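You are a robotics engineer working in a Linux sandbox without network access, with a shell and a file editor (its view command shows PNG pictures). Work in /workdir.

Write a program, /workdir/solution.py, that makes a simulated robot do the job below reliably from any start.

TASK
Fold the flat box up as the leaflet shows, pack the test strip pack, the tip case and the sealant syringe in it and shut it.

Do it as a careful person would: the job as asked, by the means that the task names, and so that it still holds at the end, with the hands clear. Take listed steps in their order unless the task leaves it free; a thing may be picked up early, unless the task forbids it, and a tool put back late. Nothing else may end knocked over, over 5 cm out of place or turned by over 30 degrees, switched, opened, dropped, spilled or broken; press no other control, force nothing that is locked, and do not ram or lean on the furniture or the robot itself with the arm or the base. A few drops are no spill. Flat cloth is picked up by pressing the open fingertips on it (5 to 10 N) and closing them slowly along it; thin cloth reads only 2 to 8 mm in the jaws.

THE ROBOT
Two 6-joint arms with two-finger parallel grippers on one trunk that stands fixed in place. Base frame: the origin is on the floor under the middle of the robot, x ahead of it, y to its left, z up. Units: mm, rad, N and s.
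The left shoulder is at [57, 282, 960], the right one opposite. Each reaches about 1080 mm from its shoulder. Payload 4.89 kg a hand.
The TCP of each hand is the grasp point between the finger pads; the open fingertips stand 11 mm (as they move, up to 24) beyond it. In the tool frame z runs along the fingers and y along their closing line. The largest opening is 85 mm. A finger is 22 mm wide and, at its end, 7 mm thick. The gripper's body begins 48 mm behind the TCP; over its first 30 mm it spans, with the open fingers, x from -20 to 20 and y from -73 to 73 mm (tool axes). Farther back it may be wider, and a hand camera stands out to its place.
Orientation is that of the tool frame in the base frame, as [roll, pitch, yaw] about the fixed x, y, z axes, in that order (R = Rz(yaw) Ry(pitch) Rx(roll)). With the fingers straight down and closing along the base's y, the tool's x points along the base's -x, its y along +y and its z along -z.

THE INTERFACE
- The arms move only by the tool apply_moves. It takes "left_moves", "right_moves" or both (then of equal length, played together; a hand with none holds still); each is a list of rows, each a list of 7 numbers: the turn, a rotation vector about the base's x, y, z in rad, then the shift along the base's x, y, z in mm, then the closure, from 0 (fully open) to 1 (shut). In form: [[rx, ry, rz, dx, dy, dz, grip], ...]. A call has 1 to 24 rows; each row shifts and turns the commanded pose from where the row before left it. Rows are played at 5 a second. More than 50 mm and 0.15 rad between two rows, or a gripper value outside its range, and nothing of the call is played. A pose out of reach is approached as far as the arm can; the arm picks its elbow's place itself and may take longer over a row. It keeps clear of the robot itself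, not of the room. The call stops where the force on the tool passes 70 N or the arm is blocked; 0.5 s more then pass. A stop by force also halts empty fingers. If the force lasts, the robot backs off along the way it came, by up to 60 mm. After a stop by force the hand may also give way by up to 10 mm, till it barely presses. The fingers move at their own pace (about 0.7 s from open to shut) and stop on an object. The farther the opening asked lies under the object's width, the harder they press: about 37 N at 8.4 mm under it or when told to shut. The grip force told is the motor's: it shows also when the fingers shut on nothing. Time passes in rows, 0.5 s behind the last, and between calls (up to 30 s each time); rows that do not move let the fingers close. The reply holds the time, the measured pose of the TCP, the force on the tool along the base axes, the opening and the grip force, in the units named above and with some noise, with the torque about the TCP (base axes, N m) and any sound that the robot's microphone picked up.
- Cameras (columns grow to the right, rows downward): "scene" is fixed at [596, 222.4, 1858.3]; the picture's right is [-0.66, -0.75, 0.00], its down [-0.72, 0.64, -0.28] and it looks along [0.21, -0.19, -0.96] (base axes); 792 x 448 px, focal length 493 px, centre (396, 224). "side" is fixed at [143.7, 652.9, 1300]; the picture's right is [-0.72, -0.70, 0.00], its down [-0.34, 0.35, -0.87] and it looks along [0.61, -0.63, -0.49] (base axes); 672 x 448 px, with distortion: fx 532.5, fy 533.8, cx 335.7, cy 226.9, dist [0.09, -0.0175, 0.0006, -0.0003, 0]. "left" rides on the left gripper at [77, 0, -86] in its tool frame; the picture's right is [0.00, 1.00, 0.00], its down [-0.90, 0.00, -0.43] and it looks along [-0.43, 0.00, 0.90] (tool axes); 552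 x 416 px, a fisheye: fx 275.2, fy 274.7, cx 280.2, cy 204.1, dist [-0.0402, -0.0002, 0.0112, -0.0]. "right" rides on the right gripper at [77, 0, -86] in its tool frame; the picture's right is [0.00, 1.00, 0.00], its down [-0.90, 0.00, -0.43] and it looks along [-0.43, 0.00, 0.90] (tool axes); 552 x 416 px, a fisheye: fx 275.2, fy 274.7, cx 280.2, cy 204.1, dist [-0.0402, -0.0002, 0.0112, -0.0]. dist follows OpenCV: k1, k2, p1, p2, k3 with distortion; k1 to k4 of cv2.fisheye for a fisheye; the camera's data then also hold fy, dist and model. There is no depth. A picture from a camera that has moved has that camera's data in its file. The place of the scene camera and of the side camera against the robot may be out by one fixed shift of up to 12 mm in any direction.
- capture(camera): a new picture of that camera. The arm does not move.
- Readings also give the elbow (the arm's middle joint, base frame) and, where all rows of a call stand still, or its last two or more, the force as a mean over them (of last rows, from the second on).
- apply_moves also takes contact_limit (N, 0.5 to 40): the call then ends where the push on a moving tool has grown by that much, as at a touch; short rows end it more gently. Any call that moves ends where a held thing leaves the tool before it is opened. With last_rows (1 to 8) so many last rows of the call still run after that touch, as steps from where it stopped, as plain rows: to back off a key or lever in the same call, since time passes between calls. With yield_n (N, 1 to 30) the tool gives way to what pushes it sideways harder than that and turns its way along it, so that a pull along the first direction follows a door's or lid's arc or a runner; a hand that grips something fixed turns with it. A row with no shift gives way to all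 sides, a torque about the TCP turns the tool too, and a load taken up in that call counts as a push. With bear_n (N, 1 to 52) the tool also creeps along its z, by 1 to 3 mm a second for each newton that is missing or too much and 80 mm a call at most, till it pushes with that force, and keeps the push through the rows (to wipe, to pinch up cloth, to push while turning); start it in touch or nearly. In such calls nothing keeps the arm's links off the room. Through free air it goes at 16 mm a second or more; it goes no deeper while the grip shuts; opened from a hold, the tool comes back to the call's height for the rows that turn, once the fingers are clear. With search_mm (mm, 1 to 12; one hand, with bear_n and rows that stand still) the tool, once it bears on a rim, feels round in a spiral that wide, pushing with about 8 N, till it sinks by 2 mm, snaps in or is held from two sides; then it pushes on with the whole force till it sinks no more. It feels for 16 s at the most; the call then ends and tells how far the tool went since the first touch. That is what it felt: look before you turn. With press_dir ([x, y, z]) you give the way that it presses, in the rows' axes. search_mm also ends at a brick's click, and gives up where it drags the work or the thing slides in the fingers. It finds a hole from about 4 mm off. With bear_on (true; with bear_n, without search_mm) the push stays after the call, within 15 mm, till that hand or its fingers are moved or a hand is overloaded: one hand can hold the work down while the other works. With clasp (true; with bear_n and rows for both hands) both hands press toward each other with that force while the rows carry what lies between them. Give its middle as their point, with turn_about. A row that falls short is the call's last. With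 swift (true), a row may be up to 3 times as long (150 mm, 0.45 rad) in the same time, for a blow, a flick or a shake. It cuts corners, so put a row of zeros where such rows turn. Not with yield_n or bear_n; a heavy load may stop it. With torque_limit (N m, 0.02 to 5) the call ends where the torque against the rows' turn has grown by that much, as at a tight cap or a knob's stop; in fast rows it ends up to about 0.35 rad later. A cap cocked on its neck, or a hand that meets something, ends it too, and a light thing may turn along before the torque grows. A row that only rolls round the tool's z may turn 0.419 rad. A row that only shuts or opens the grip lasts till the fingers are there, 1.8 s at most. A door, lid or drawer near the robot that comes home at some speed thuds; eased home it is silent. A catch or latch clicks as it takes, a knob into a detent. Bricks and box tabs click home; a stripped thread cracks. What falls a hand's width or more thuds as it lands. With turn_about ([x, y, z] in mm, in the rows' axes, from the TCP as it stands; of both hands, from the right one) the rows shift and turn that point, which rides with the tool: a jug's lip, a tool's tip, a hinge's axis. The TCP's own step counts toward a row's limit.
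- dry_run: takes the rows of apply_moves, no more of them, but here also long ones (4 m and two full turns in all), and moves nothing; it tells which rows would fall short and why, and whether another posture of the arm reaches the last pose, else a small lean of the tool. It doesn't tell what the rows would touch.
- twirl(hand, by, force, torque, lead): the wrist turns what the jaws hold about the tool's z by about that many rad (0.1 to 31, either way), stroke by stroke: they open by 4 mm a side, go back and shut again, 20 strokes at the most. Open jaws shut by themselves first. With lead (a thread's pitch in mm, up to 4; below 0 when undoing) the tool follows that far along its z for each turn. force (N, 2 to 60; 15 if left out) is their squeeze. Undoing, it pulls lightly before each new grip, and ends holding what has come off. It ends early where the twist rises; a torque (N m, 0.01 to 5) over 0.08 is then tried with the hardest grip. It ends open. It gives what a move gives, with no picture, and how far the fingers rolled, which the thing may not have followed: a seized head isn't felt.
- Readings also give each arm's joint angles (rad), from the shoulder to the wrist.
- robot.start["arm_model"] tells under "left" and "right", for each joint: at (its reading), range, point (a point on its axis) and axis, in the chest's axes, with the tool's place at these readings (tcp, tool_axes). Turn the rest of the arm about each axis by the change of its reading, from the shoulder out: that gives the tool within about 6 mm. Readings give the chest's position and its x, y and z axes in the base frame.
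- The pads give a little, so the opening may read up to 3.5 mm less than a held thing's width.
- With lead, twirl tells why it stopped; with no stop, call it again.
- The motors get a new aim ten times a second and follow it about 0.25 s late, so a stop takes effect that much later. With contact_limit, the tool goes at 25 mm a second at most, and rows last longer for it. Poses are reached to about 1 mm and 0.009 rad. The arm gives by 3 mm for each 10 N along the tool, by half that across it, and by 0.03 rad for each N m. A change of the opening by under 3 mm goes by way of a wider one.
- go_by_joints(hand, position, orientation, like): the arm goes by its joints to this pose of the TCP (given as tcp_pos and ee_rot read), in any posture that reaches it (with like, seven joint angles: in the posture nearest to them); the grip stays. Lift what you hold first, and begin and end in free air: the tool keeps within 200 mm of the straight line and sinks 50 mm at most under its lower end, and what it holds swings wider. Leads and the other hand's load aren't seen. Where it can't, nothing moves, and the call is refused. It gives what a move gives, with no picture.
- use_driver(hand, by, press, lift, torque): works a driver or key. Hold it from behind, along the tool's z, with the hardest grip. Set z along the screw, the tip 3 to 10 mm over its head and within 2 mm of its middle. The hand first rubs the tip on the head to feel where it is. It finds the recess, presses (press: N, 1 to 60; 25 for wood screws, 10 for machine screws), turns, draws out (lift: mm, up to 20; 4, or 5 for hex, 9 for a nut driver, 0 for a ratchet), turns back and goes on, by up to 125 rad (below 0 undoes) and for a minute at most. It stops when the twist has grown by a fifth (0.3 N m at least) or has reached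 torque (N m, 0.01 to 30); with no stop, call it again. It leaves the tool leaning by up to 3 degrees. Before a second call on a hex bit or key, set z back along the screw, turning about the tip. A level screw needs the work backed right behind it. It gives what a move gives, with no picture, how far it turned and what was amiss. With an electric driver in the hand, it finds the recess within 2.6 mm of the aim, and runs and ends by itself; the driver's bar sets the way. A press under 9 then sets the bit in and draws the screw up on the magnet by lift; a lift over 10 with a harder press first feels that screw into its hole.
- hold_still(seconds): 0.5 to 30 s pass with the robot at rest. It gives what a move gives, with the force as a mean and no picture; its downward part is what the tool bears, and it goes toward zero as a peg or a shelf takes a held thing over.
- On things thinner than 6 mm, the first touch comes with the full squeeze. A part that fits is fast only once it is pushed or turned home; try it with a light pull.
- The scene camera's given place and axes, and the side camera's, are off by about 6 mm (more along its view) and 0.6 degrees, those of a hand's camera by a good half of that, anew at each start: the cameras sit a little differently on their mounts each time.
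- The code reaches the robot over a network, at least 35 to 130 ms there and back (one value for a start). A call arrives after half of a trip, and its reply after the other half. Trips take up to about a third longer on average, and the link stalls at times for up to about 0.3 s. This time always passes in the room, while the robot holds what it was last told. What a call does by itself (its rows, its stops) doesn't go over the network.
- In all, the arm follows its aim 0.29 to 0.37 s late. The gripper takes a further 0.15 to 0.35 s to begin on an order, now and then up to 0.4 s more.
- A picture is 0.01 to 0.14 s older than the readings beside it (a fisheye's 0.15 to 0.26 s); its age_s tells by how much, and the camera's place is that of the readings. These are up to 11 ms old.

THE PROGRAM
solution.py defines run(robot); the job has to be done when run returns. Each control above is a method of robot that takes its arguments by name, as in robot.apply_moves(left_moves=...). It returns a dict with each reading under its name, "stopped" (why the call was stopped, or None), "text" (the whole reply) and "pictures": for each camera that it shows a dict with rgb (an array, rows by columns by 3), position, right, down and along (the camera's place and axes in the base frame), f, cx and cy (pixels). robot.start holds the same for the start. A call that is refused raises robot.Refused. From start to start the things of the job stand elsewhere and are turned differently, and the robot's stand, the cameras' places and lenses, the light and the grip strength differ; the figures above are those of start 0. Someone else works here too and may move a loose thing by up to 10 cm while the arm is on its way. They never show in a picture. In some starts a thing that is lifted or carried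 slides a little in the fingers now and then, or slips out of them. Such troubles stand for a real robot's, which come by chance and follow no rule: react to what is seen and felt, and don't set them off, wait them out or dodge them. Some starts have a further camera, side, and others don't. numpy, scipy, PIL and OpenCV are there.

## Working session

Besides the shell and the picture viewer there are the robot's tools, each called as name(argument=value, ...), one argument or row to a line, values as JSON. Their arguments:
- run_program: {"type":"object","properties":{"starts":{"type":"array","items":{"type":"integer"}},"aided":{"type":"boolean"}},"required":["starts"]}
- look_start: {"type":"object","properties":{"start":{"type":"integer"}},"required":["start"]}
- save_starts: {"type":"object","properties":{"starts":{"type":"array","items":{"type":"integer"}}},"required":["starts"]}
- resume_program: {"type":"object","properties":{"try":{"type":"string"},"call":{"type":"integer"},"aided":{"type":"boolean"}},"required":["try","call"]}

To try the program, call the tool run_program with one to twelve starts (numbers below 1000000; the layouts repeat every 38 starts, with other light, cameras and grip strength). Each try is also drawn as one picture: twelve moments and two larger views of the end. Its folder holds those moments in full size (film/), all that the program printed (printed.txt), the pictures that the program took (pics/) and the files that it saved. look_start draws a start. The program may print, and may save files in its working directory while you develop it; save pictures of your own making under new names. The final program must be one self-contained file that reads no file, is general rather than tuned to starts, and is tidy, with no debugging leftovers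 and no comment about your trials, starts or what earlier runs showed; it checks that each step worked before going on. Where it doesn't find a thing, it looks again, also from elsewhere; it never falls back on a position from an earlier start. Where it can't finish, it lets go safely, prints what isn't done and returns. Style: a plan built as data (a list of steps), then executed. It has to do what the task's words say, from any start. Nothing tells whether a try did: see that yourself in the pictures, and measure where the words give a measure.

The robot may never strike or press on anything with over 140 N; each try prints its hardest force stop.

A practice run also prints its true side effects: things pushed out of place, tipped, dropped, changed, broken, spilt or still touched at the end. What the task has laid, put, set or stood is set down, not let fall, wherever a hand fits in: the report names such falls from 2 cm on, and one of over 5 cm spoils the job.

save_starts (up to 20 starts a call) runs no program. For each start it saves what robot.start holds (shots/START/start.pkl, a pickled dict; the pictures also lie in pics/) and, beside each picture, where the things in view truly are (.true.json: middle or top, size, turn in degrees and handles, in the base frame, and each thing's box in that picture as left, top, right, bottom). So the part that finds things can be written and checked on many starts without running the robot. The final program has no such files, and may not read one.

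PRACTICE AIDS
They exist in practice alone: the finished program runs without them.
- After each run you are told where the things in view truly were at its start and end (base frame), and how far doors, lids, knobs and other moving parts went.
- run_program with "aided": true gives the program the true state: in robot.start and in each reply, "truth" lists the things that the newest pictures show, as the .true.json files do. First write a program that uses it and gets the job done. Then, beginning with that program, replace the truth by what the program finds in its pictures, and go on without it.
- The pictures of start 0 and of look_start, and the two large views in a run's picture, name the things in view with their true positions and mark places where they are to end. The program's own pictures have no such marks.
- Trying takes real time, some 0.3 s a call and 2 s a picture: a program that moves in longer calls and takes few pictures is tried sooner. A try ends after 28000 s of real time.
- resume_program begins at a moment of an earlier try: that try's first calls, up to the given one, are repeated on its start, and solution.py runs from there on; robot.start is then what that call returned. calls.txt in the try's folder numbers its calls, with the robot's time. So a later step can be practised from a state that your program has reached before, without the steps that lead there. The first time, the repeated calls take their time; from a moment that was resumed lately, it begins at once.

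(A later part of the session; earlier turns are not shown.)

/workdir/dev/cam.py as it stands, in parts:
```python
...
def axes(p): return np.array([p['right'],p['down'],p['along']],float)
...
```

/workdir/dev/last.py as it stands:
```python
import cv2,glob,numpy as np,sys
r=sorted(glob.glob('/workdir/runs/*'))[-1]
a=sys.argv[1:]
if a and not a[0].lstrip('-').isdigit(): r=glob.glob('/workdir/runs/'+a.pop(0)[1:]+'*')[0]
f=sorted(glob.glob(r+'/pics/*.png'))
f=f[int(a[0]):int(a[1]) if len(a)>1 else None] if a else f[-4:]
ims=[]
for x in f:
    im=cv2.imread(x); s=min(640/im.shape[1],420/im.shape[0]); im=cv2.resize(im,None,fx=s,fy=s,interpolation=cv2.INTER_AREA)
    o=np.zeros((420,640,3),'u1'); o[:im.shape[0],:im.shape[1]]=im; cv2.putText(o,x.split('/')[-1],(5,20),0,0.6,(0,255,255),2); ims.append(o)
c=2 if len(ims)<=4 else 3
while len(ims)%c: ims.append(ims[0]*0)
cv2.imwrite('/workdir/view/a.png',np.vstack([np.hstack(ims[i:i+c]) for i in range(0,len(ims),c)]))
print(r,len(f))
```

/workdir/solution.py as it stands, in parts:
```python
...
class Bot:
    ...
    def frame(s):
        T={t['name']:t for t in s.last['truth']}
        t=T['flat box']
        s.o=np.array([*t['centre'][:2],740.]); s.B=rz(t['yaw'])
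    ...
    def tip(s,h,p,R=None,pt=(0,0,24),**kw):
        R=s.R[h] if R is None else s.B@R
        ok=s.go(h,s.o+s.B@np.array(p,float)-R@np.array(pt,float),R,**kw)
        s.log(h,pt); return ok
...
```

View /workdir/view/a.png

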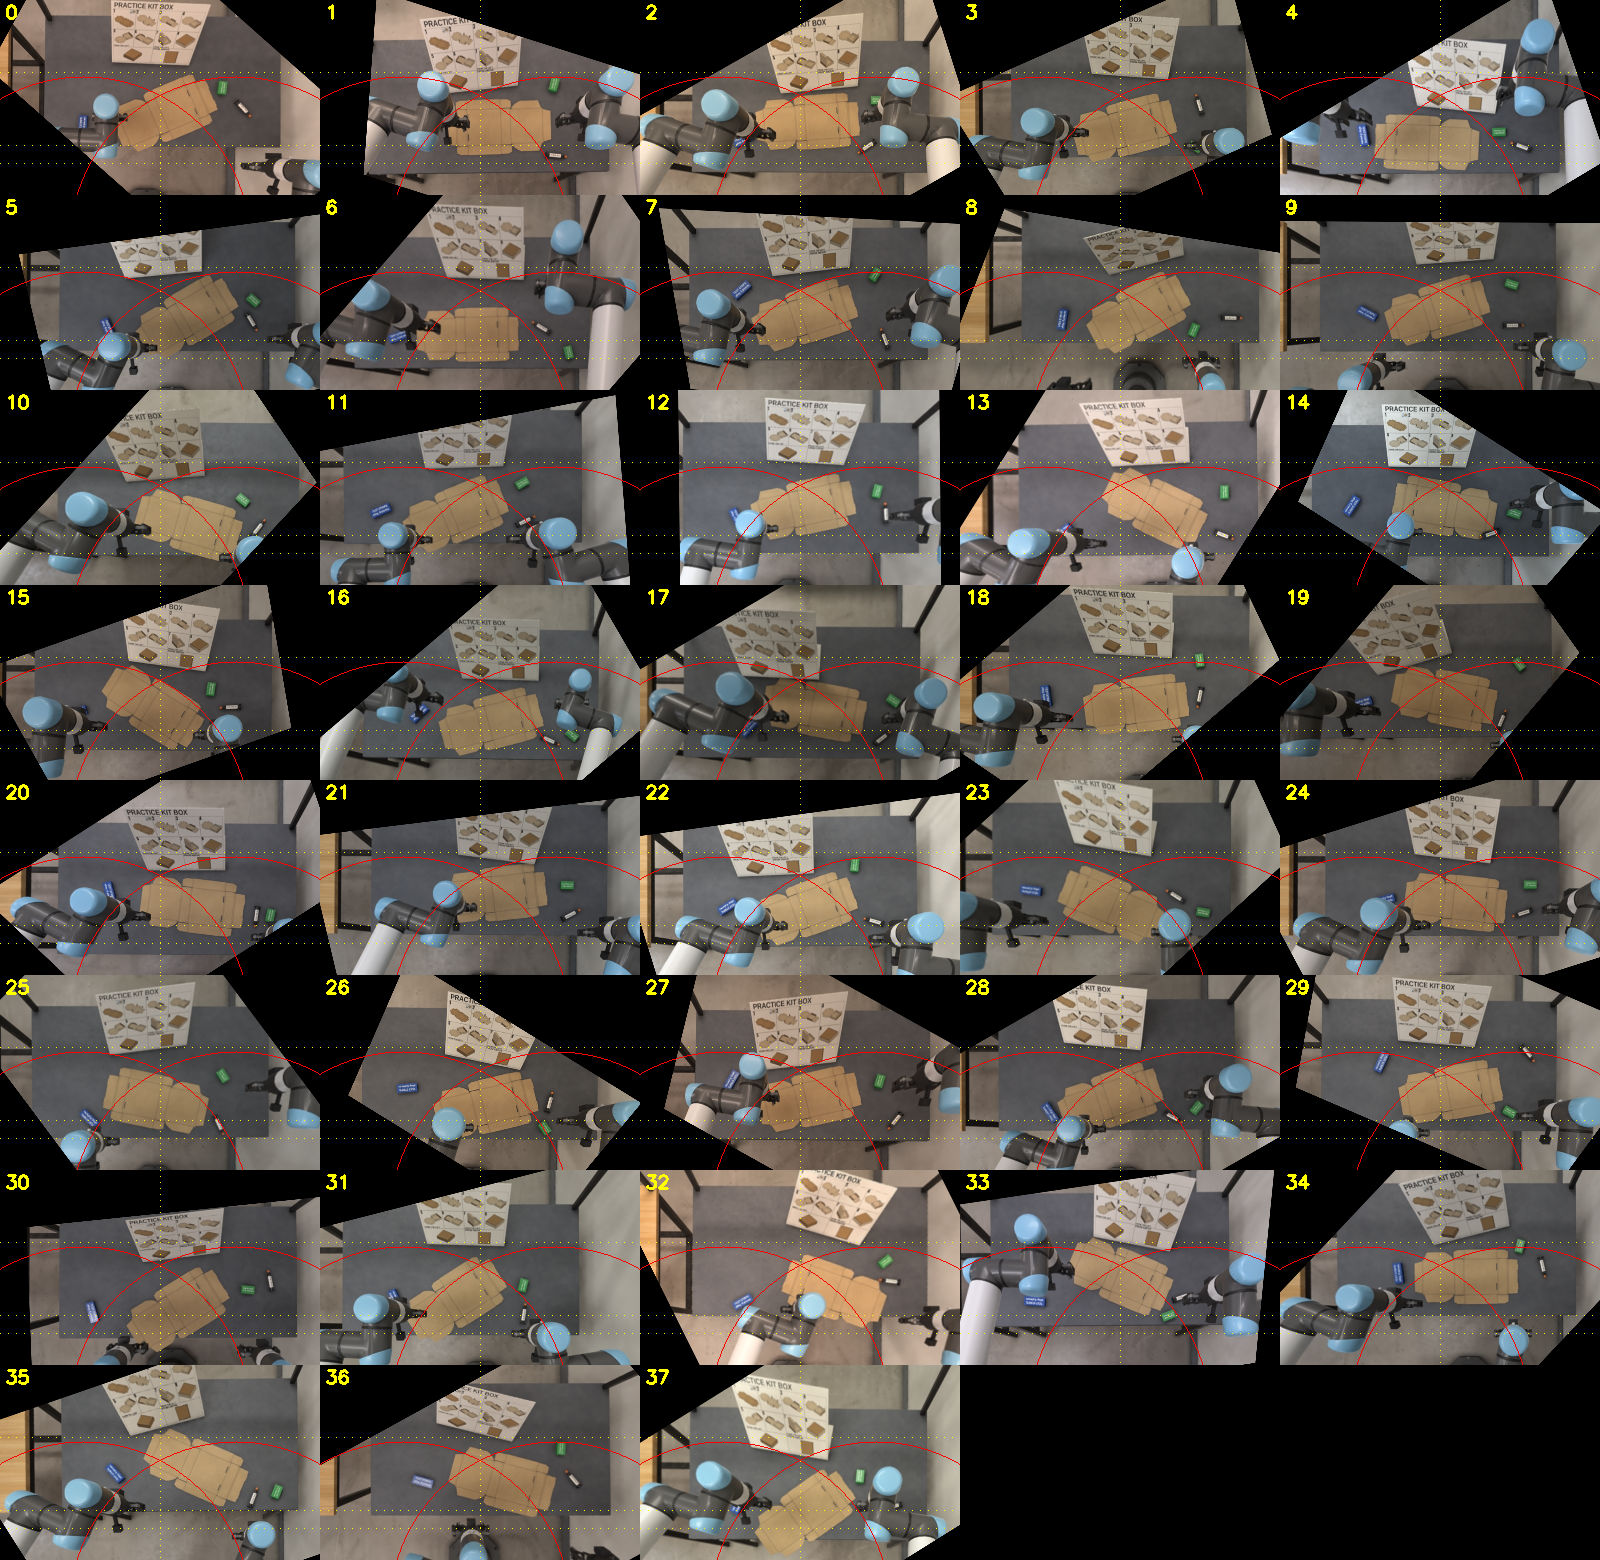

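```bash
cd /workdir
mkdir -p src; cat > src/00_head.py <<'E'
import cv2
import numpy as np
from scipy.spatial.transform import Rotation

E
cat > src/10_motion.py <<'E'
TABLE = 740.0
OPEN = 85.0
HANDS = ("left", "right")
UP = np.array([0.0, 0.0, 1.0])


class Trouble(Exception):
    """A step did not go as it should."""


def sin(degrees):
    return np.sin(np.radians(degrees))


def cos(degrees):
    return np.cos(np.radians(degrees))


def turn(axis, degrees):
    return Rotation.from_euler(axis, degrees, degrees=True).as_matrix()


def tool(yaw=0.0, lean_x=0.0, lean_y=0.0):
    """Fingers down, closing along y at yaw 0; the wrist leans toward +x and +y by the given angles."""
    return turn("y", lean_x) @ turn("x", -lean_y) @ turn("z", yaw) @ np.diag([-1.0, 1.0, -1.0])


def tip_beyond_tcp(width):
    """The fingers swing on links, so their ends stand farther out the more they are shut."""
    return 24.0 - 0.935 * (56.94 - np.sqrt(57.15 ** 2 - (width / 2 - 4.9) ** 2))


class Frame:
    """A frame on the table; with mirror -1 its y axis is reversed."""

    def __init__(self, x=0.0, y=0.0, yaw=0.0, mirror=1):
        self.x, self.y, self.yaw, self.mirror = x, y, yaw, mirror
        self.origin = np.array([x, y, TABLE])
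        self.axes = turn("z", yaw) @ np.diag([1.0, mirror, 1.0])

    def world(self, points):
        return np.asarray(points, float) @ self.axes.T + self.origin

    def local(self, points):
        return (np.asarray(points, float) - self.origin) @ self.axes

    def world_rot(self, rot):
        return self.axes @ rot @ np.diag([1.0, self.mirror, 1.0])


ROOM = Frame()


class Hand:
    """One arm, steered by the point midway between the ends of its fingers."""

    def __init__(self, rig, name):
        self.rig, self.name = rig, name
        self.width = OPEN
        self.resync()

    def read(self, key):
        return np.array(self.rig.reply[f"{self.name}_{key}"], float)

    def measured_rot(self):
        return Rotation.from_euler("xyz", self.read("ee_rot")).as_matrix()

    def measured_tip(self):
        return self.read("tcp_pos") + self.measured_rot()[:, 2] * tip_beyond_tcp(self.width)

    def resync(self):
        self.tip, self.rot = self.measured_tip(), self.measured_rot()

    def force(self, frame=ROOM):
        return self.read("ft_force") @ frame.axes

    def still(self, count):
        return [[0.0] * 6 + [1.0 - self.width / OPEN]] * count

    def send(self, rows, **options):
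        self.rig.reply = self.rig.robot.apply_moves(**{f"{self.name}_moves": rows}, **options)
        return self.rig.reply["stopped"]

    def wait(self, rows=3):
        self.send(self.still(rows))

    def rows_to(self, tip, rot, width, step):
        """Rows that carry the commanded pose straight to the given one."""
        swing = Rotation.from_matrix(rot @ self.rot.T).as_rotvec()
        count = int(max(1, np.ceil(np.linalg.norm(tip - self.tip) / step),
                        np.ceil(np.linalg.norm(swing) / min(0.12, step / 80))))
        rows = []
        before = self.tip - self.rot[:, 2] * tip_beyond_tcp(self.width)
        for part in np.arange(1, count + 1) / count:
            opening = self.width + part * (width - self.width)
            along = Rotation.from_rotvec(swing * part).apply(self.rot[:, 2])
            tcp = self.tip + part * (tip - self.tip) - along * tip_beyond_tcp(opening)
            rows.append([float(v) for v in (*swing / count, *tcp - before, np.clip(1 - opening / OPEN, 0, 1))])
            before = tcp
        self.tip, self.rot, self.width = tip, rot, float(width)
        return rows

    def move(self, frame, points, rot=None, width=None, step=30.0, settle=2, **options):
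        """Go through the points; rot and width are one value or one for each point.

        Returns whether a contact_limit ended the move; any other stop is Trouble.
        """
        points = np.reshape(points, (-1, 3))
        rots = [self.rot] if rot is None else [frame.world_rot(r) for r in np.reshape(rot, (-1, 3, 3))]
        rots = np.broadcast_to(rots, (len(points), 3, 3))
        widths = np.broadcast_to(self.width if width is None else width, len(points))
        rows = []
        for point, to_rot, to_width in zip(frame.world(points), rots, widths):
            rows += self.rows_to(point, to_rot.copy(), to_width, step)
        rows += self.still(settle)
        for first in range(0, len(rows), 24):
            chunk = rows[first:first + 24]
            stopped = self.send(chunk, **options)
            if stopped:
                self.width = OPEN * (1 - chunk[-1][6])
                self.wait()
                self.resync()
                if "contact_limit" in options and "as much as was asked" in stopped:
                    return True
                raise Trouble(f"the {self.name} arm {stopped}")
        return False

    def grip(self, width):
        """Set the opening while the wrist stands still; returns the opening that results."""
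        self.tip = self.tip + self.rot[:, 2] * (tip_beyond_tcp(width) - tip_beyond_tcp(self.width))
        self.width = float(width)
        self.wait(4)
        return float(self.read("grip_width"))


class Rig:
    def __init__(self, robot):
        self.robot, self.reply = robot, robot.start
        self.hands = {name: Hand(self, name) for name in HANDS}


E
cat > src/30_fold.py <<'E'
SIDE_X, EAR_Y, WALL_Y = 96.5, 88.2, 91.5


def crease_point(angle, along, outside=0.0):
    """(outward, height) of a point on a panel that is folded up by angle, seen from its crease."""
    return np.array([along * cos(angle) + outside * sin(angle), 1.5 + along * sin(angle) - outside * cos(angle)])


class Job:
    def __init__(self, robot):
        self.rig = Rig(robot)

    def assign(self):
        left, right = self.rig.hands["left"], self.rig.hands["right"]
        self.front, self.rear = (right, left) if self.box.mirror > 0 else (left, right)

    def at(self, hand):
        return self.box.local(hand.tip)

    def hop(self, hand, point, rot=None, width=None, via=(), height=110.0, settle=2):
        """Up, across and down to a point of the box's frame."""
        x, y, z = self.at(hand)
        if z < height - 1:
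            hand.move(self.box, (x, y, height), settle=0, step=20)
        over = [(*p[:2], max(height, point[2])) for p in (*via, point)]
        hand.move(self.box, over, tool() if rot is None else rot, width, step=40, settle=0)
        if point[2] < height:
            hand.move(self.box, point, step=20, settle=settle)

    def park(self, hand):
        self.hop(hand, (-40, -330 if hand is self.front else 400, 160))

    def press(self, hand, force):
        """Bear down on what lies under the fingers and keep the push."""
        self.free = hand.tip - hand.measured_tip()
        hand.send(hand.still(6), bear_n=force, bear_on=True)
        for _ in range(2):
            drift = hand.force() * [1, 1, 0]
            if np.linalg.norm(drift) < 2.5:
                break
            shift = drift / 3.0
            hand.tip = hand.tip + shift
            hand.send([[0.0, 0.0, 0.0, *map(float, shift), 1 - hand.width / OPEN]] + hand.still(4), bear_n=force, bear_on=True)

    def hold(self, hand, x, y, force=35.0):
        self.hop(hand, (x, y, 8), width=OPEN)
        hand.move(self.box, (x, y, 2.5), step=3)
        self.press(hand, force)

    def unhold(self, hand):
        hand.send([[0, 0, 0, 0, 0, 4.0, 1 - hand.width / OPEN]] * 8 + hand.still(3))
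        hand.tip[2] = hand.measured_tip()[2]

    def raise_edge(self, hand, place, length, force, top=40):
        """Press the fingertip against a flat panel's edge and lift it by friction. place maps (outward, height) to the tip."""
        outward = place(1, 0) - place(0, 0)
        reach = length - force / 4
        hand.move(self.box, [place(length + 5, -2), place(reach, -2)], step=3, settle=4)
        for _ in range(5):
            missing = force - hand.force(self.box) @ outward
            if missing < 1.5:
                break
            reach -= min(4.0, missing / 1.8)
            hand.move(self.box, place(reach, -1.5), step=2, settle=4)
        hand.move(self.box, [place(reach * cos(a), (length - 2) * sin(a) - 1) for a in np.arange(4, top + 1, 4)], step=4, settle=0)

    def fold(self, hand, crease, outward, length, force, angle, dwell=12, via=()):
        outward = np.array([*outward, 0.0])
        half = abs(outward @ [11.0, 7.0, 0.0])

        def place(out, height):
            return np.array([*crease, height]) + outward * (out + half)

        self.hop(hand, place(length + 6, 9), width=0, via=via)
        self.raise_edge(hand, place, length, force)
        arc = [place(*crease_point(a, 0.62 * length, 1.5)) for a in np.linspace(60, angle, 2 + int(angle - 60) // 10)]
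        hand.move(self.box, arc, step=7, settle=dwell)
        hand.move(self.box, arc[-2:0:-3] + [place(length * 0.9, length * 0.6)], step=20, settle=0)

    def roof_point(self, wall, roof, along=38.0):
        """Where the front hand's tip is when its inner finger bears on the inner wall."""
        out, height = (crease_point(wall, 51.1) + crease_point(wall + min(90, 0.35 * (roof - wall)), 6.9)
                       + crease_point(roof, along, 1.5) - [0, 3.0])
        return np.array([0.0, -WALL_Y - out - self.front.width / 2 - 7.0, height])

    def front_wall(self):
        hand = self.front
        width = 50.0

        def place(out, height):
            return np.array([0.0, -146.0 - out - width / 2 - 7.0, height])

        self.hop(hand, place(60, 9), width=width)
        self.raise_edge(hand, place, 53.5, 12.0)
        for wall, roof in ((5, 70), (8, 100), (20, 105), (35, 115), (50, 127), (65, 140), (78, 150), (90, 160)):
            hand.move(self.box, self.roof_point(wall, roof), step=5, settle=3)

    def draw_side(self, sign, upright):
        hand = self.rear

        def pose(angle):
            out, height = crease_point(angle, 26.0, -33.0)
            return (sign * (SIDE_X + out), EAR_Y - 1, height), tool(lean_x=sign * (upright - angle))

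        point, rot = pose(54)
        self.hop(hand, point - rot[:, 2] * 45, rot, 36.0)
        hand.move(self.box, point, step=10)
        hand.grip(0)
        for a in (62, 70, 78, 85, 92):
            hand.move(self.box, *pose(a), step=3, settle=3)

    def let_go(self, hand):
        hand.grip(30)
        hand.move(ROOM, ROOM.local(hand.tip - hand.rot[:, 2] * 60), step=15)


E
cat > dev/debug.py <<'E'
np.set_printoptions(precision=1,suppress=True,linewidth=200)
_log=open('log.txt','w')
def log(*a):
    _log.write(' '.join(map(str,a))+'\n'); _log.flush()
SH={'left front ear':'LFE','right front ear':'RFE','left back ear':'LBE','right back ear':'RBE','left side':'LS','right side':'RS','front wall':'FW','wall top':'WT','inner wall':'IW','back wall':'BW','lid':'LID','left lid wing':'LW','right lid wing':'RW','lid flap':'FL'}
_st={}; _job=[None]; _n=[0]
def _truth(r):
    o=''
    for t in r.get('truth',[]):
        n=t['name'][9:]
        if n in SH: k,v=SH[n],round(t['now'])
        elif t['name']=='flat box': k,v='box',tuple(int(x) for x in (*t['centre'],t['yaw'],t['tilt']))
        elif 'tilt' in t: k,v=t['name'].split()[-1],tuple(int(x) for x in (*t['centre'],t['yaw'],t['tilt']))
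        else: continue
        if _st.get(k,0)!=v: o+=f' {k}={v}'.replace(', ',',')
        _st[k]=v
    return o
class Spy:
    def __init__(s,r): s.r=r; s.start=r.start; s.Refused=r.Refused; _truth(r.start)
    def __getattr__(s,k): return getattr(s.r,k)
    def capture(s,**k):
        r=s.r.capture(**k); _n[0]+=1
        t=_truth(r)
        if t: log(f'#{_n[0]} cap',t)
        return r
    def apply_moves(s,**k):
        r=s.r.apply_moves(**k); _n[0]+=1; j=_job[0]
        j.rig.reply=r; fr=getattr(j,'box',None) or ROOM
        for n in HANDS:
            if n+'_moves' in k:
                h=j.rig.hands[n]
                ex=[l for l in r['text'].split('\n') if not l.startswith(('left','right','chest','clock'))]
                f=lambda v:','.join(f'{x:.0f}' for x in v)
                log(f"#{_n[0]} {r['clock']:.0f}s",n[0],f(fr.local(h.measured_tip())),'F',f(h.force(fr)),f"w{float(h.read('grip_width')):.0f}"+_truth(r),' '.join(ex)[:110])
        return r
def true_box(j):
    x,y,z,yaw,t=_st['box']
    m=1 if abs(yaw)<90 else -1
    j.box=Frame(x,y,yaw if m>0 else (yaw%360)-180,m); j.assign()
def start(robot):
    j=Job(Spy(robot)); _job[0]=j
    for h in j.rig.hands.values():
        w=float(h.read('grip_width')); h.width=0.0 if h.read('finger_force')>8 else min(OPEN,w); h.resync()
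    return j
def cap(j,*c):
    for x in c: j.rig.robot.capture(camera=x)
E
cat > dev/mk <<'E'
#!/bin/bash
cd /workdir; cat src/*.py "$@" > solution.py; python3 -m py_compile solution.py
E
chmod +x dev/mk; cat > dev/t.py <<'E'
def run(robot):
    j=start(robot); true_box(j)
    F,L=j.front,j.rear
    j.park(F); j.park(L); cap(j,'scene')
    j.hold(F,0,20,14)
    to=Frame(590,-60,0)
    F.move(to,(0,20,2.5),tool(),step=8,bear_n=14)
    j.unhold(F); F.resync(); true_box(j)
    j.hold(F,0,-60)
    for s in (-1,1): j.fold(L,(s*132,EAR_Y),(0,1),58.3,8,160,20,via=[(0,200)])
    j.unhold(F); j.park(F); j.park(L); cap(j,'scene')
    j.hold(L,0,70)
    for s in (-1,1): j.fold(F,(s*118,-EAR_Y),(0,-1),60,8,115,via=[(0,-160)])
    j.fold(F,(SIDE_X,-20),(1,0),51.2,13,94,20)
    j.fold(F,(-SIDE_X,-20),(-1,0),51.2,13,94,20,via=[(140,-130),(-140,-130)])
    j.hop(F,(-140,-150,110)); cap(j,'side','right','left')
    j.front_wall()
    cap(j,'side','right','left')
E
dev/mk dev/debug.py dev/t.py
```

```text
(no output)
```

run_program(
  starts=[2],
  aided=true,
)

```text
start 2: the program ran to its end; ended at 243 s after 106 calls; force stops 0; side effects: kit box is still touched; kit box back is still touched; picture: runs/012_start2/film.png
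truly, at the start (base frame, mm): flat box middle [725.0, -113.0, 741.0], turned 4.0 degrees; test strip pack middle [622.0, 310.0, 749.0], turned -64.0 degrees; flat box inside top [725.0, -112.0, 743.0], turned 4.0 degrees; tip case middle [834.0, -412.0, 750.0], turned 90.0 degrees; sealant syringe middle [583.0, -355.0, 750.0], turned -145.0 degrees; flat box left front ear middle [612.0, -239.0, 741.0], turned to -0.0 degrees (shut 90.0, open 0.0); flat box inner wall middle [738.0, -287.0, 741.0], turned to -0.0 degrees (shut 90.0, open 0.0); flat box left lid wing middle [597.0, 110.0, 741.0], turned to 0.0 degrees (shut 90.0, open 0.0); flat box wall top middle [736.0, -259.0, 741.0], turned to -0.0 degrees (shut 90.0, open 0.0); flat box front wall middle [734.0, -230.0, 741.0], turned to -0.0 degrees (shut 90.0, open 0.0); flat box left back ear middle [595.0, -6.0, 741.0], turned to 0.0 degrees (shut 90.0, open 0.0); flat box lid middle [709.0, 115.0, 741.0], turned to 0.0 degrees (shut 90.0, open 0.0); flat box lid flap middle [701.0, 223.0, 741.0], turned to 0.0 degrees (shut 90.0, open 0.0); flat box left side middle [604.0, -122.0, 741.0], turned to 0.0 degrees (shut 90.0, open 0.0); flat box back wall middle [717.0, 4.0, 741.0], turned to -0.0 degrees (shut 90.0, open 0.0); flat box right front ear middle [856.0, -222.0, 741.0], turned to -0.0 degrees (shut 90.0, open 0.0)
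truly, at the end (base frame, mm): flat box middle [616.0, -89.0, 741.0], turned -2.0 degrees; test strip pack middle [616.0, 329.0, 749.0], turned -71.0 degrees; flat box inside top [616.0, -88.0, 743.0], turned -2.0 degrees; tip case middle [834.0, -412.0, 750.0], turned 90.0 degrees; sealant syringe middle [576.0, -358.0, 750.0], turned -145.0 degrees; flat box back wall middle [620.0, 28.0, 741.0], turned to 0.1 degrees (shut 90.0, open 0.0); flat box right back ear middle [710.0, -3.0, 779.0], turned to 87.0 degrees (shut 90.0, open 0.0); flat box front wall middle [612.0, -206.0, 742.0], turned to -0.0 degrees (shut 90.0, open 0.0); flat box wall top middle [611.0, -235.0, 742.0], turned to -0.0 degrees (shut 90.0, open 0.0); flat box left back ear middle [503.0, 4.0, 775.0], turned to 86.8 degrees (shut 90.0, open 0.0); flat box right front ear middle [709.0, -201.0, 775.0], turned to 46.5 degrees (shut 90.0, open 0.0); flat box inner wall middle [610.0, -264.0, 742.0], turned to 0.0 degrees (shut 90.0, open 0.0); flat box left front ear middle [495.0, -195.0, 766.0], turned to 43.0 degrees (shut 90.0, open 0.0); flat box right side middle [729.0, -93.0, 761.0], turned to 49.0 degrees (shut 90.0, open 0.0); flat box left side middle [494.0, -85.0, 747.0], turned to 12.1 degrees (shut 90.0, open 0.0); flat box lid middle [623.0, 140.0, 742.0], turned to 0.1 degrees (shut 90.0, open 0.0)
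truly, parts that move: flat box left front ear turns from 90 (shut) to 0 (open) degrees: -0 at the start, -0 to 101.1 on the way, 43 at the end; flat box inner wall turns from 90 (shut) to 0 (open) degrees: -0 at the start, -0 to 0.8 on the way, 0 at the end; flat box left lid wing turns from 90 (shut) to 0 (open) degrees: 0 at the start, -0.1 to 0.1 on the way, 0.1 at the end; flat box wall top turns from 90 (shut) to 0 (open) degrees: -0 at the start, -0 to 1.1 on the way, -0 at the end; flat box front wall turns from 90 (shut) to 0 (open) degrees: -0 at the start, -0 to 2.1 on the way, -0 at the end; flat box left back ear turns from 90 (shut) to 0 (open) degrees: 0 at the start, 0 to 150.3 on the way, 86.8 at the end; flat box lid turns from 90 (shut) to 0 (open) degrees: 0 at the start, -0.2 to 0.2 on the way, 0.1 at the end; flat box lid flap turns from 90 (shut) to 0 (open) degrees: 0 at the start, 0 to 0 on the way, -0 at the end
```

```bash
cd /workdir; dev/lg 150; python3 dev/last.py -6
```

```text
/workdir/runs/012_start2 14:04
#1 2s r -39,-333,157 F -0,-0,1 w85 
#2 4s l -37,403,161 F 0,0,0 w85 
#4 6s r -1,21,111 F -0,0,0 w85 
#5 9s r -0,19,7 F -0,-0,1 w85 
#6 10s r -0,20,3 F 0,-0,2 w85 
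#7 12s r -0,20,2 F -4,-2,16 w86 
#8 14s r -0,20,2 F 2,1,14 w86 
#9 19s r -127,82,-1 F 3,-2,12 w88 box=(614,-89,741,-3,0) pack=(616,329,749,-71,0) LBE=1 
#10 22s r -128,81,25 F 0,-0,0 w85 box=(613,-89,741,-3,0) 
#11 23s r -25,47,109 F -0,-1,-0 w85 
#12 25s r 0,-59,108 F -0,-1,-0 w85 
#13 27s r -1,-59,6 F 0,0,1 w85 
#14 29s r -1,-59,3 F 0,1,-0 w85 
#15 30s r -1,-59,2 F -11,-2,33 w86 
#16 32s r -1,-59,2 F -0,-1,35 w86 
#17 35s l -130,163,115 F -0,1,0 w0 
#18 37s l -130,164,12 F -0,-1,0 w0 
#19 40s l -129,155,1 F -0,0,-0 w0 
#20 42s l -130,152,1 F 0,3,0 w0 
#21 44s l -130,151,0 F -0,9,0 w0 LBE=0 
#22 47s l -130,137,38 F -0,2,1 w0 LBE=41 
#23 53s l -131,66,18 F -0,1,0 w0 LBE=150 LFE=1 
#24 56s l -131,66,18 F 0,1,1 w0 
#25 57s l -129,150,38 F 0,1,1 w0 LBE=87 
#26 59s l -130,152,113 F -0,1,-1 w0 
#27 61s l 134,163,113 F 0,-1,0 w0 
#28 64s l 134,164,12 F -0,-0,-0 w0 
#29 67s l 133,155,-0 F 0,-0,0 w0 
#30 69s l 134,153,1 F -0,4,-0 w0 RBE=1 
#31 71s l 135,152,1 F -1,6,-0 w0 
#32 72s l 135,152,1 F 2,6,0 w0 RBE=0 
#33 74s l 135,152,1 F 2,9,0 w0 RBE=1 
#34 77s l 134,137,39 F 3,4,4 w0 box=(613,-90,741,-3,0) RBE=42 
#35 84s l 134,65,18 F -0,0,0 w0 RBE=150 RFE=1 
#36 86s l 134,65,18 F 0,0,1 w0 
#37 88s l 134,152,38 F -0,0,0 w0 RBE=87 
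#38 91s r -3,-61,19 F -0,-0,-1 w85 box=(612,-90,742,-3,0) 
#39 93s r -3,-60,111 F 1,-1,0 w85 
#40 95s r -40,-328,162 F 1,-0,-0 w85 leaflet=(992,-88,873,-84,0) 
#41 97s l 134,151,112 F 0,0,-0 w0 
#42 99s l -35,406,161 F 0,-0,0 w0 
#44 103s l 3,75,115 F 1,-0,-1 w85 
#45 105s l 1,75,10 F -1,-1,-0 w85 
#46 107s l 1,75,5 F 0,0,0 w85 
#47 109s l 1,75,2 F -13,5,35 w86 box=(612,-90,741,-3,0) 
#48 110s l 1,75,2 F 0,2,36 w86 
#49 114s r -112,-161,107 F 0,-1,0 w0 
#50 116s r -118,-160,8 F 1,-0,0 w0 
#51 119s r -117,-155,-0 F -2,-6,8 w0 
#52 121s r -117,-155,-0 F -1,-7,5 w0 
#53 125s r -117,-140,38 F -0,-6,3 w0 LFE=40 
#54 131s r -117,-81,54 F -7,-3,46 w0 LFE=101 
#55 132s r -119,-149,38 F -0,0,-0 w0 LFE=42 
#56 134s r -119,-146,110 F 0,0,1 w0 LFE=43 
#57 136s r 118,-163,111 F 0,0,0 w0 
#58 138s r 119,-161,9 F -1,-1,-0 w0 
#59 141s r 119,-155,-0 F 1,-5,4 w0 
#60 143s r 119,-155,-0 F -1,-9,5 w0 
#61 148s r 119,-140,39 F -1,-5,4 w0 RFE=41 
#62 153s r 121,-76,53 F -1,7,30 w0 box=(613,-89,741,-3,0) RFE=108 
#63 155s r 117,-149,37 F -0,-0,-0 w0 RFE=46 RS=1 
#64 156s r 117,-149,111 F 0,-0,-0 w0 
#65 159s r 162,-19,111 F 0,-0,0 w0 
#66 162s r 164,-21,9 F -0,-1,1 w0 
#67 165s r 158,-20,-0 F 7,0,4 w0 
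#68 167s r 157,-21,0 F 11,-3,1 w0 box=(611,-89,741,-3,0) 
#69 169s r 156,-22,0 F 13,-3,0 w0 
#70 172s r 145,-22,31 F 8,-5,1 w0 box=(610,-89,741,-3,0) RS=39 
#71 177s r 108,-21,34 F 3,-1,0 w0 RS=88 
#72 178s r 108,-21,34 F 3,-0,-0 w0 
#73 180s r 153,-19,33 F -1,1,-0 w0 RS=49 
#74 182s r 154,-21,109 F 0,-1,0 w0 
#75 185s r -161,-21,111 F -0,-0,0 w0 
#76 188s r -164,-23,8 F -0,-0,-0 w0 
#77 190s r -161,-21,-0 F -14,-4,7 w0 box=(611,-89,741,-3,0) 
#78 193s r -149,-22,30 F -12,-4,2 w0 box=(613,-89,741,-3,0) LS=35 
#79 199s r -107,-20,33 F -0,-0,0 w0 box=(616,-89,741,-2,0) LS=12 
#80 200s r -107,-20,33 F -0,-0,1 w0 
#81 202s r -155,-20,31 F -0,-1,-0 w0 
#82 203s r -155,-21,109 F -0,0,-0 w0 
#83 205s r -141,-152,110 F -0,-1,-0 w0 
#87 207s r 4,-237,110 F -0,0,-0 w50 
#88 209s r 0,-239,8 F -1,0,1 w50 syringe=(576,-358,750,-145,0) 
#89 212s r -0,-229,-0 F 2,-4,4 w50 
#90 214s r -1,-227,0 F 0,-5,4 w51 
#91 216s r -1,-224,0 F 1,-7,6 w52 FW=1 
#92 218s r -1,-221,0 F -0,-6,4 w52 FW=2 
#93 220s r -1,-217,0 F -1,-6,4 w52 IW=1 WT=1 
#94 222s r -1,-212,0 F -0,-3,5 w51 IW=0 WT=0 FW=0 
#95 225s r -1,-203,32 F 0,-1,1 w50 
#96 227s r -1,-195,45 F 2,-0,0 w50 
#97 230s r -1,-174,51 F -0,-0,0 w50 
#98 231s r -1,-168,61 F 0,1,-0 w50 
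#99 234s r -1,-154,73 F 0,0,-0 w50 
#100 236s r -0,-137,79 F 1,0,0 w50 
#101 238s r -1,-118,80 F -0,-0,-0 w50 
#102 240s r 0,-101,79 F -1,-0,-0 w50 
#103 242s r -0,-88,73 F -0,1,1 w50 
/workdir/runs/012_start2 6
```

```bash
cd /workdir && ls -la . src dev && wc -l src/* dev/*
```

```text
.:
total 60
drwxr-xr-x 10 agent agent  4096 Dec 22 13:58 .
drwxr-xr-x 22 root  root   4096 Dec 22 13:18 ..
drwxr-xr-x  2 agent agent  4096 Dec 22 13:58 __pycache__
drwxr-xr-x  2 agent agent  4096 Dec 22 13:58 dev
drwxr-xr-x  2 agent agent  4096 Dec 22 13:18 pics
drwxr-xr-x 12 agent agent  4096 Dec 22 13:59 runs
drwxr-xr-x 40 agent agent  4096 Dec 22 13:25 shots
-rw-r--r--  1 agent agent 13218 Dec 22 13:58 solution.py
drwxr-xr-x  2 agent agent  4096 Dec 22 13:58 src
drwxr-xr-x  3 agent agent  4096 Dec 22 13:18 start0
drwxr-xr-x  2 agent agent  4096 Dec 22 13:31 view

dev:
total 40
drwxr-xr-x  2 agent agent 4096 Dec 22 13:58 .
drwxr-xr-x 10 agent agent 4096 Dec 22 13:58 ..
-rw-r--r--  1 agent agent 3040 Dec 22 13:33 base.py
-rw-r--r--  1 agent agent 1200 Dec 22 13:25 cam.py
-rw-r--r--  1 agent agent 2174 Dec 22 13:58 debug.py
-rw-r--r--  1 agent agent 1774 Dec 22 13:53 exp.py
-rw-r--r--  1 agent agent  746 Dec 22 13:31 last.py
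-rwxr-xr-x  1 agent agent  131 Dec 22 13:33 lg
-rwxr-xr-x  1 agent agent   92 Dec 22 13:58 mk
-rw-r--r--  1 agent agent  734 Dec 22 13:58 t.py

src:
total 28
drwxr-xr-x  2 agent agent 4096 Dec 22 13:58 .
drwxr-xr-x 10 agent agent 4096 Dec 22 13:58 ..
-rw-r--r--  1 agent agent   76 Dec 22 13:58 00_head.py
-rw-r--r--  1 agent agent 5165 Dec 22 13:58 10_motion.py
-rw-r--r--  1 agent agent 5069 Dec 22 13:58 30_fold.py
    4 src/00_head.py
  141 src/10_motion.py
  116 src/30_fold.py
   57 dev/base.py
   26 dev/cam.py
   46 dev/debug.py
   39 dev/exp.py
   14 dev/last.py
    2 dev/lg
    2 dev/mk
   18 dev/t.py
  465 total
```

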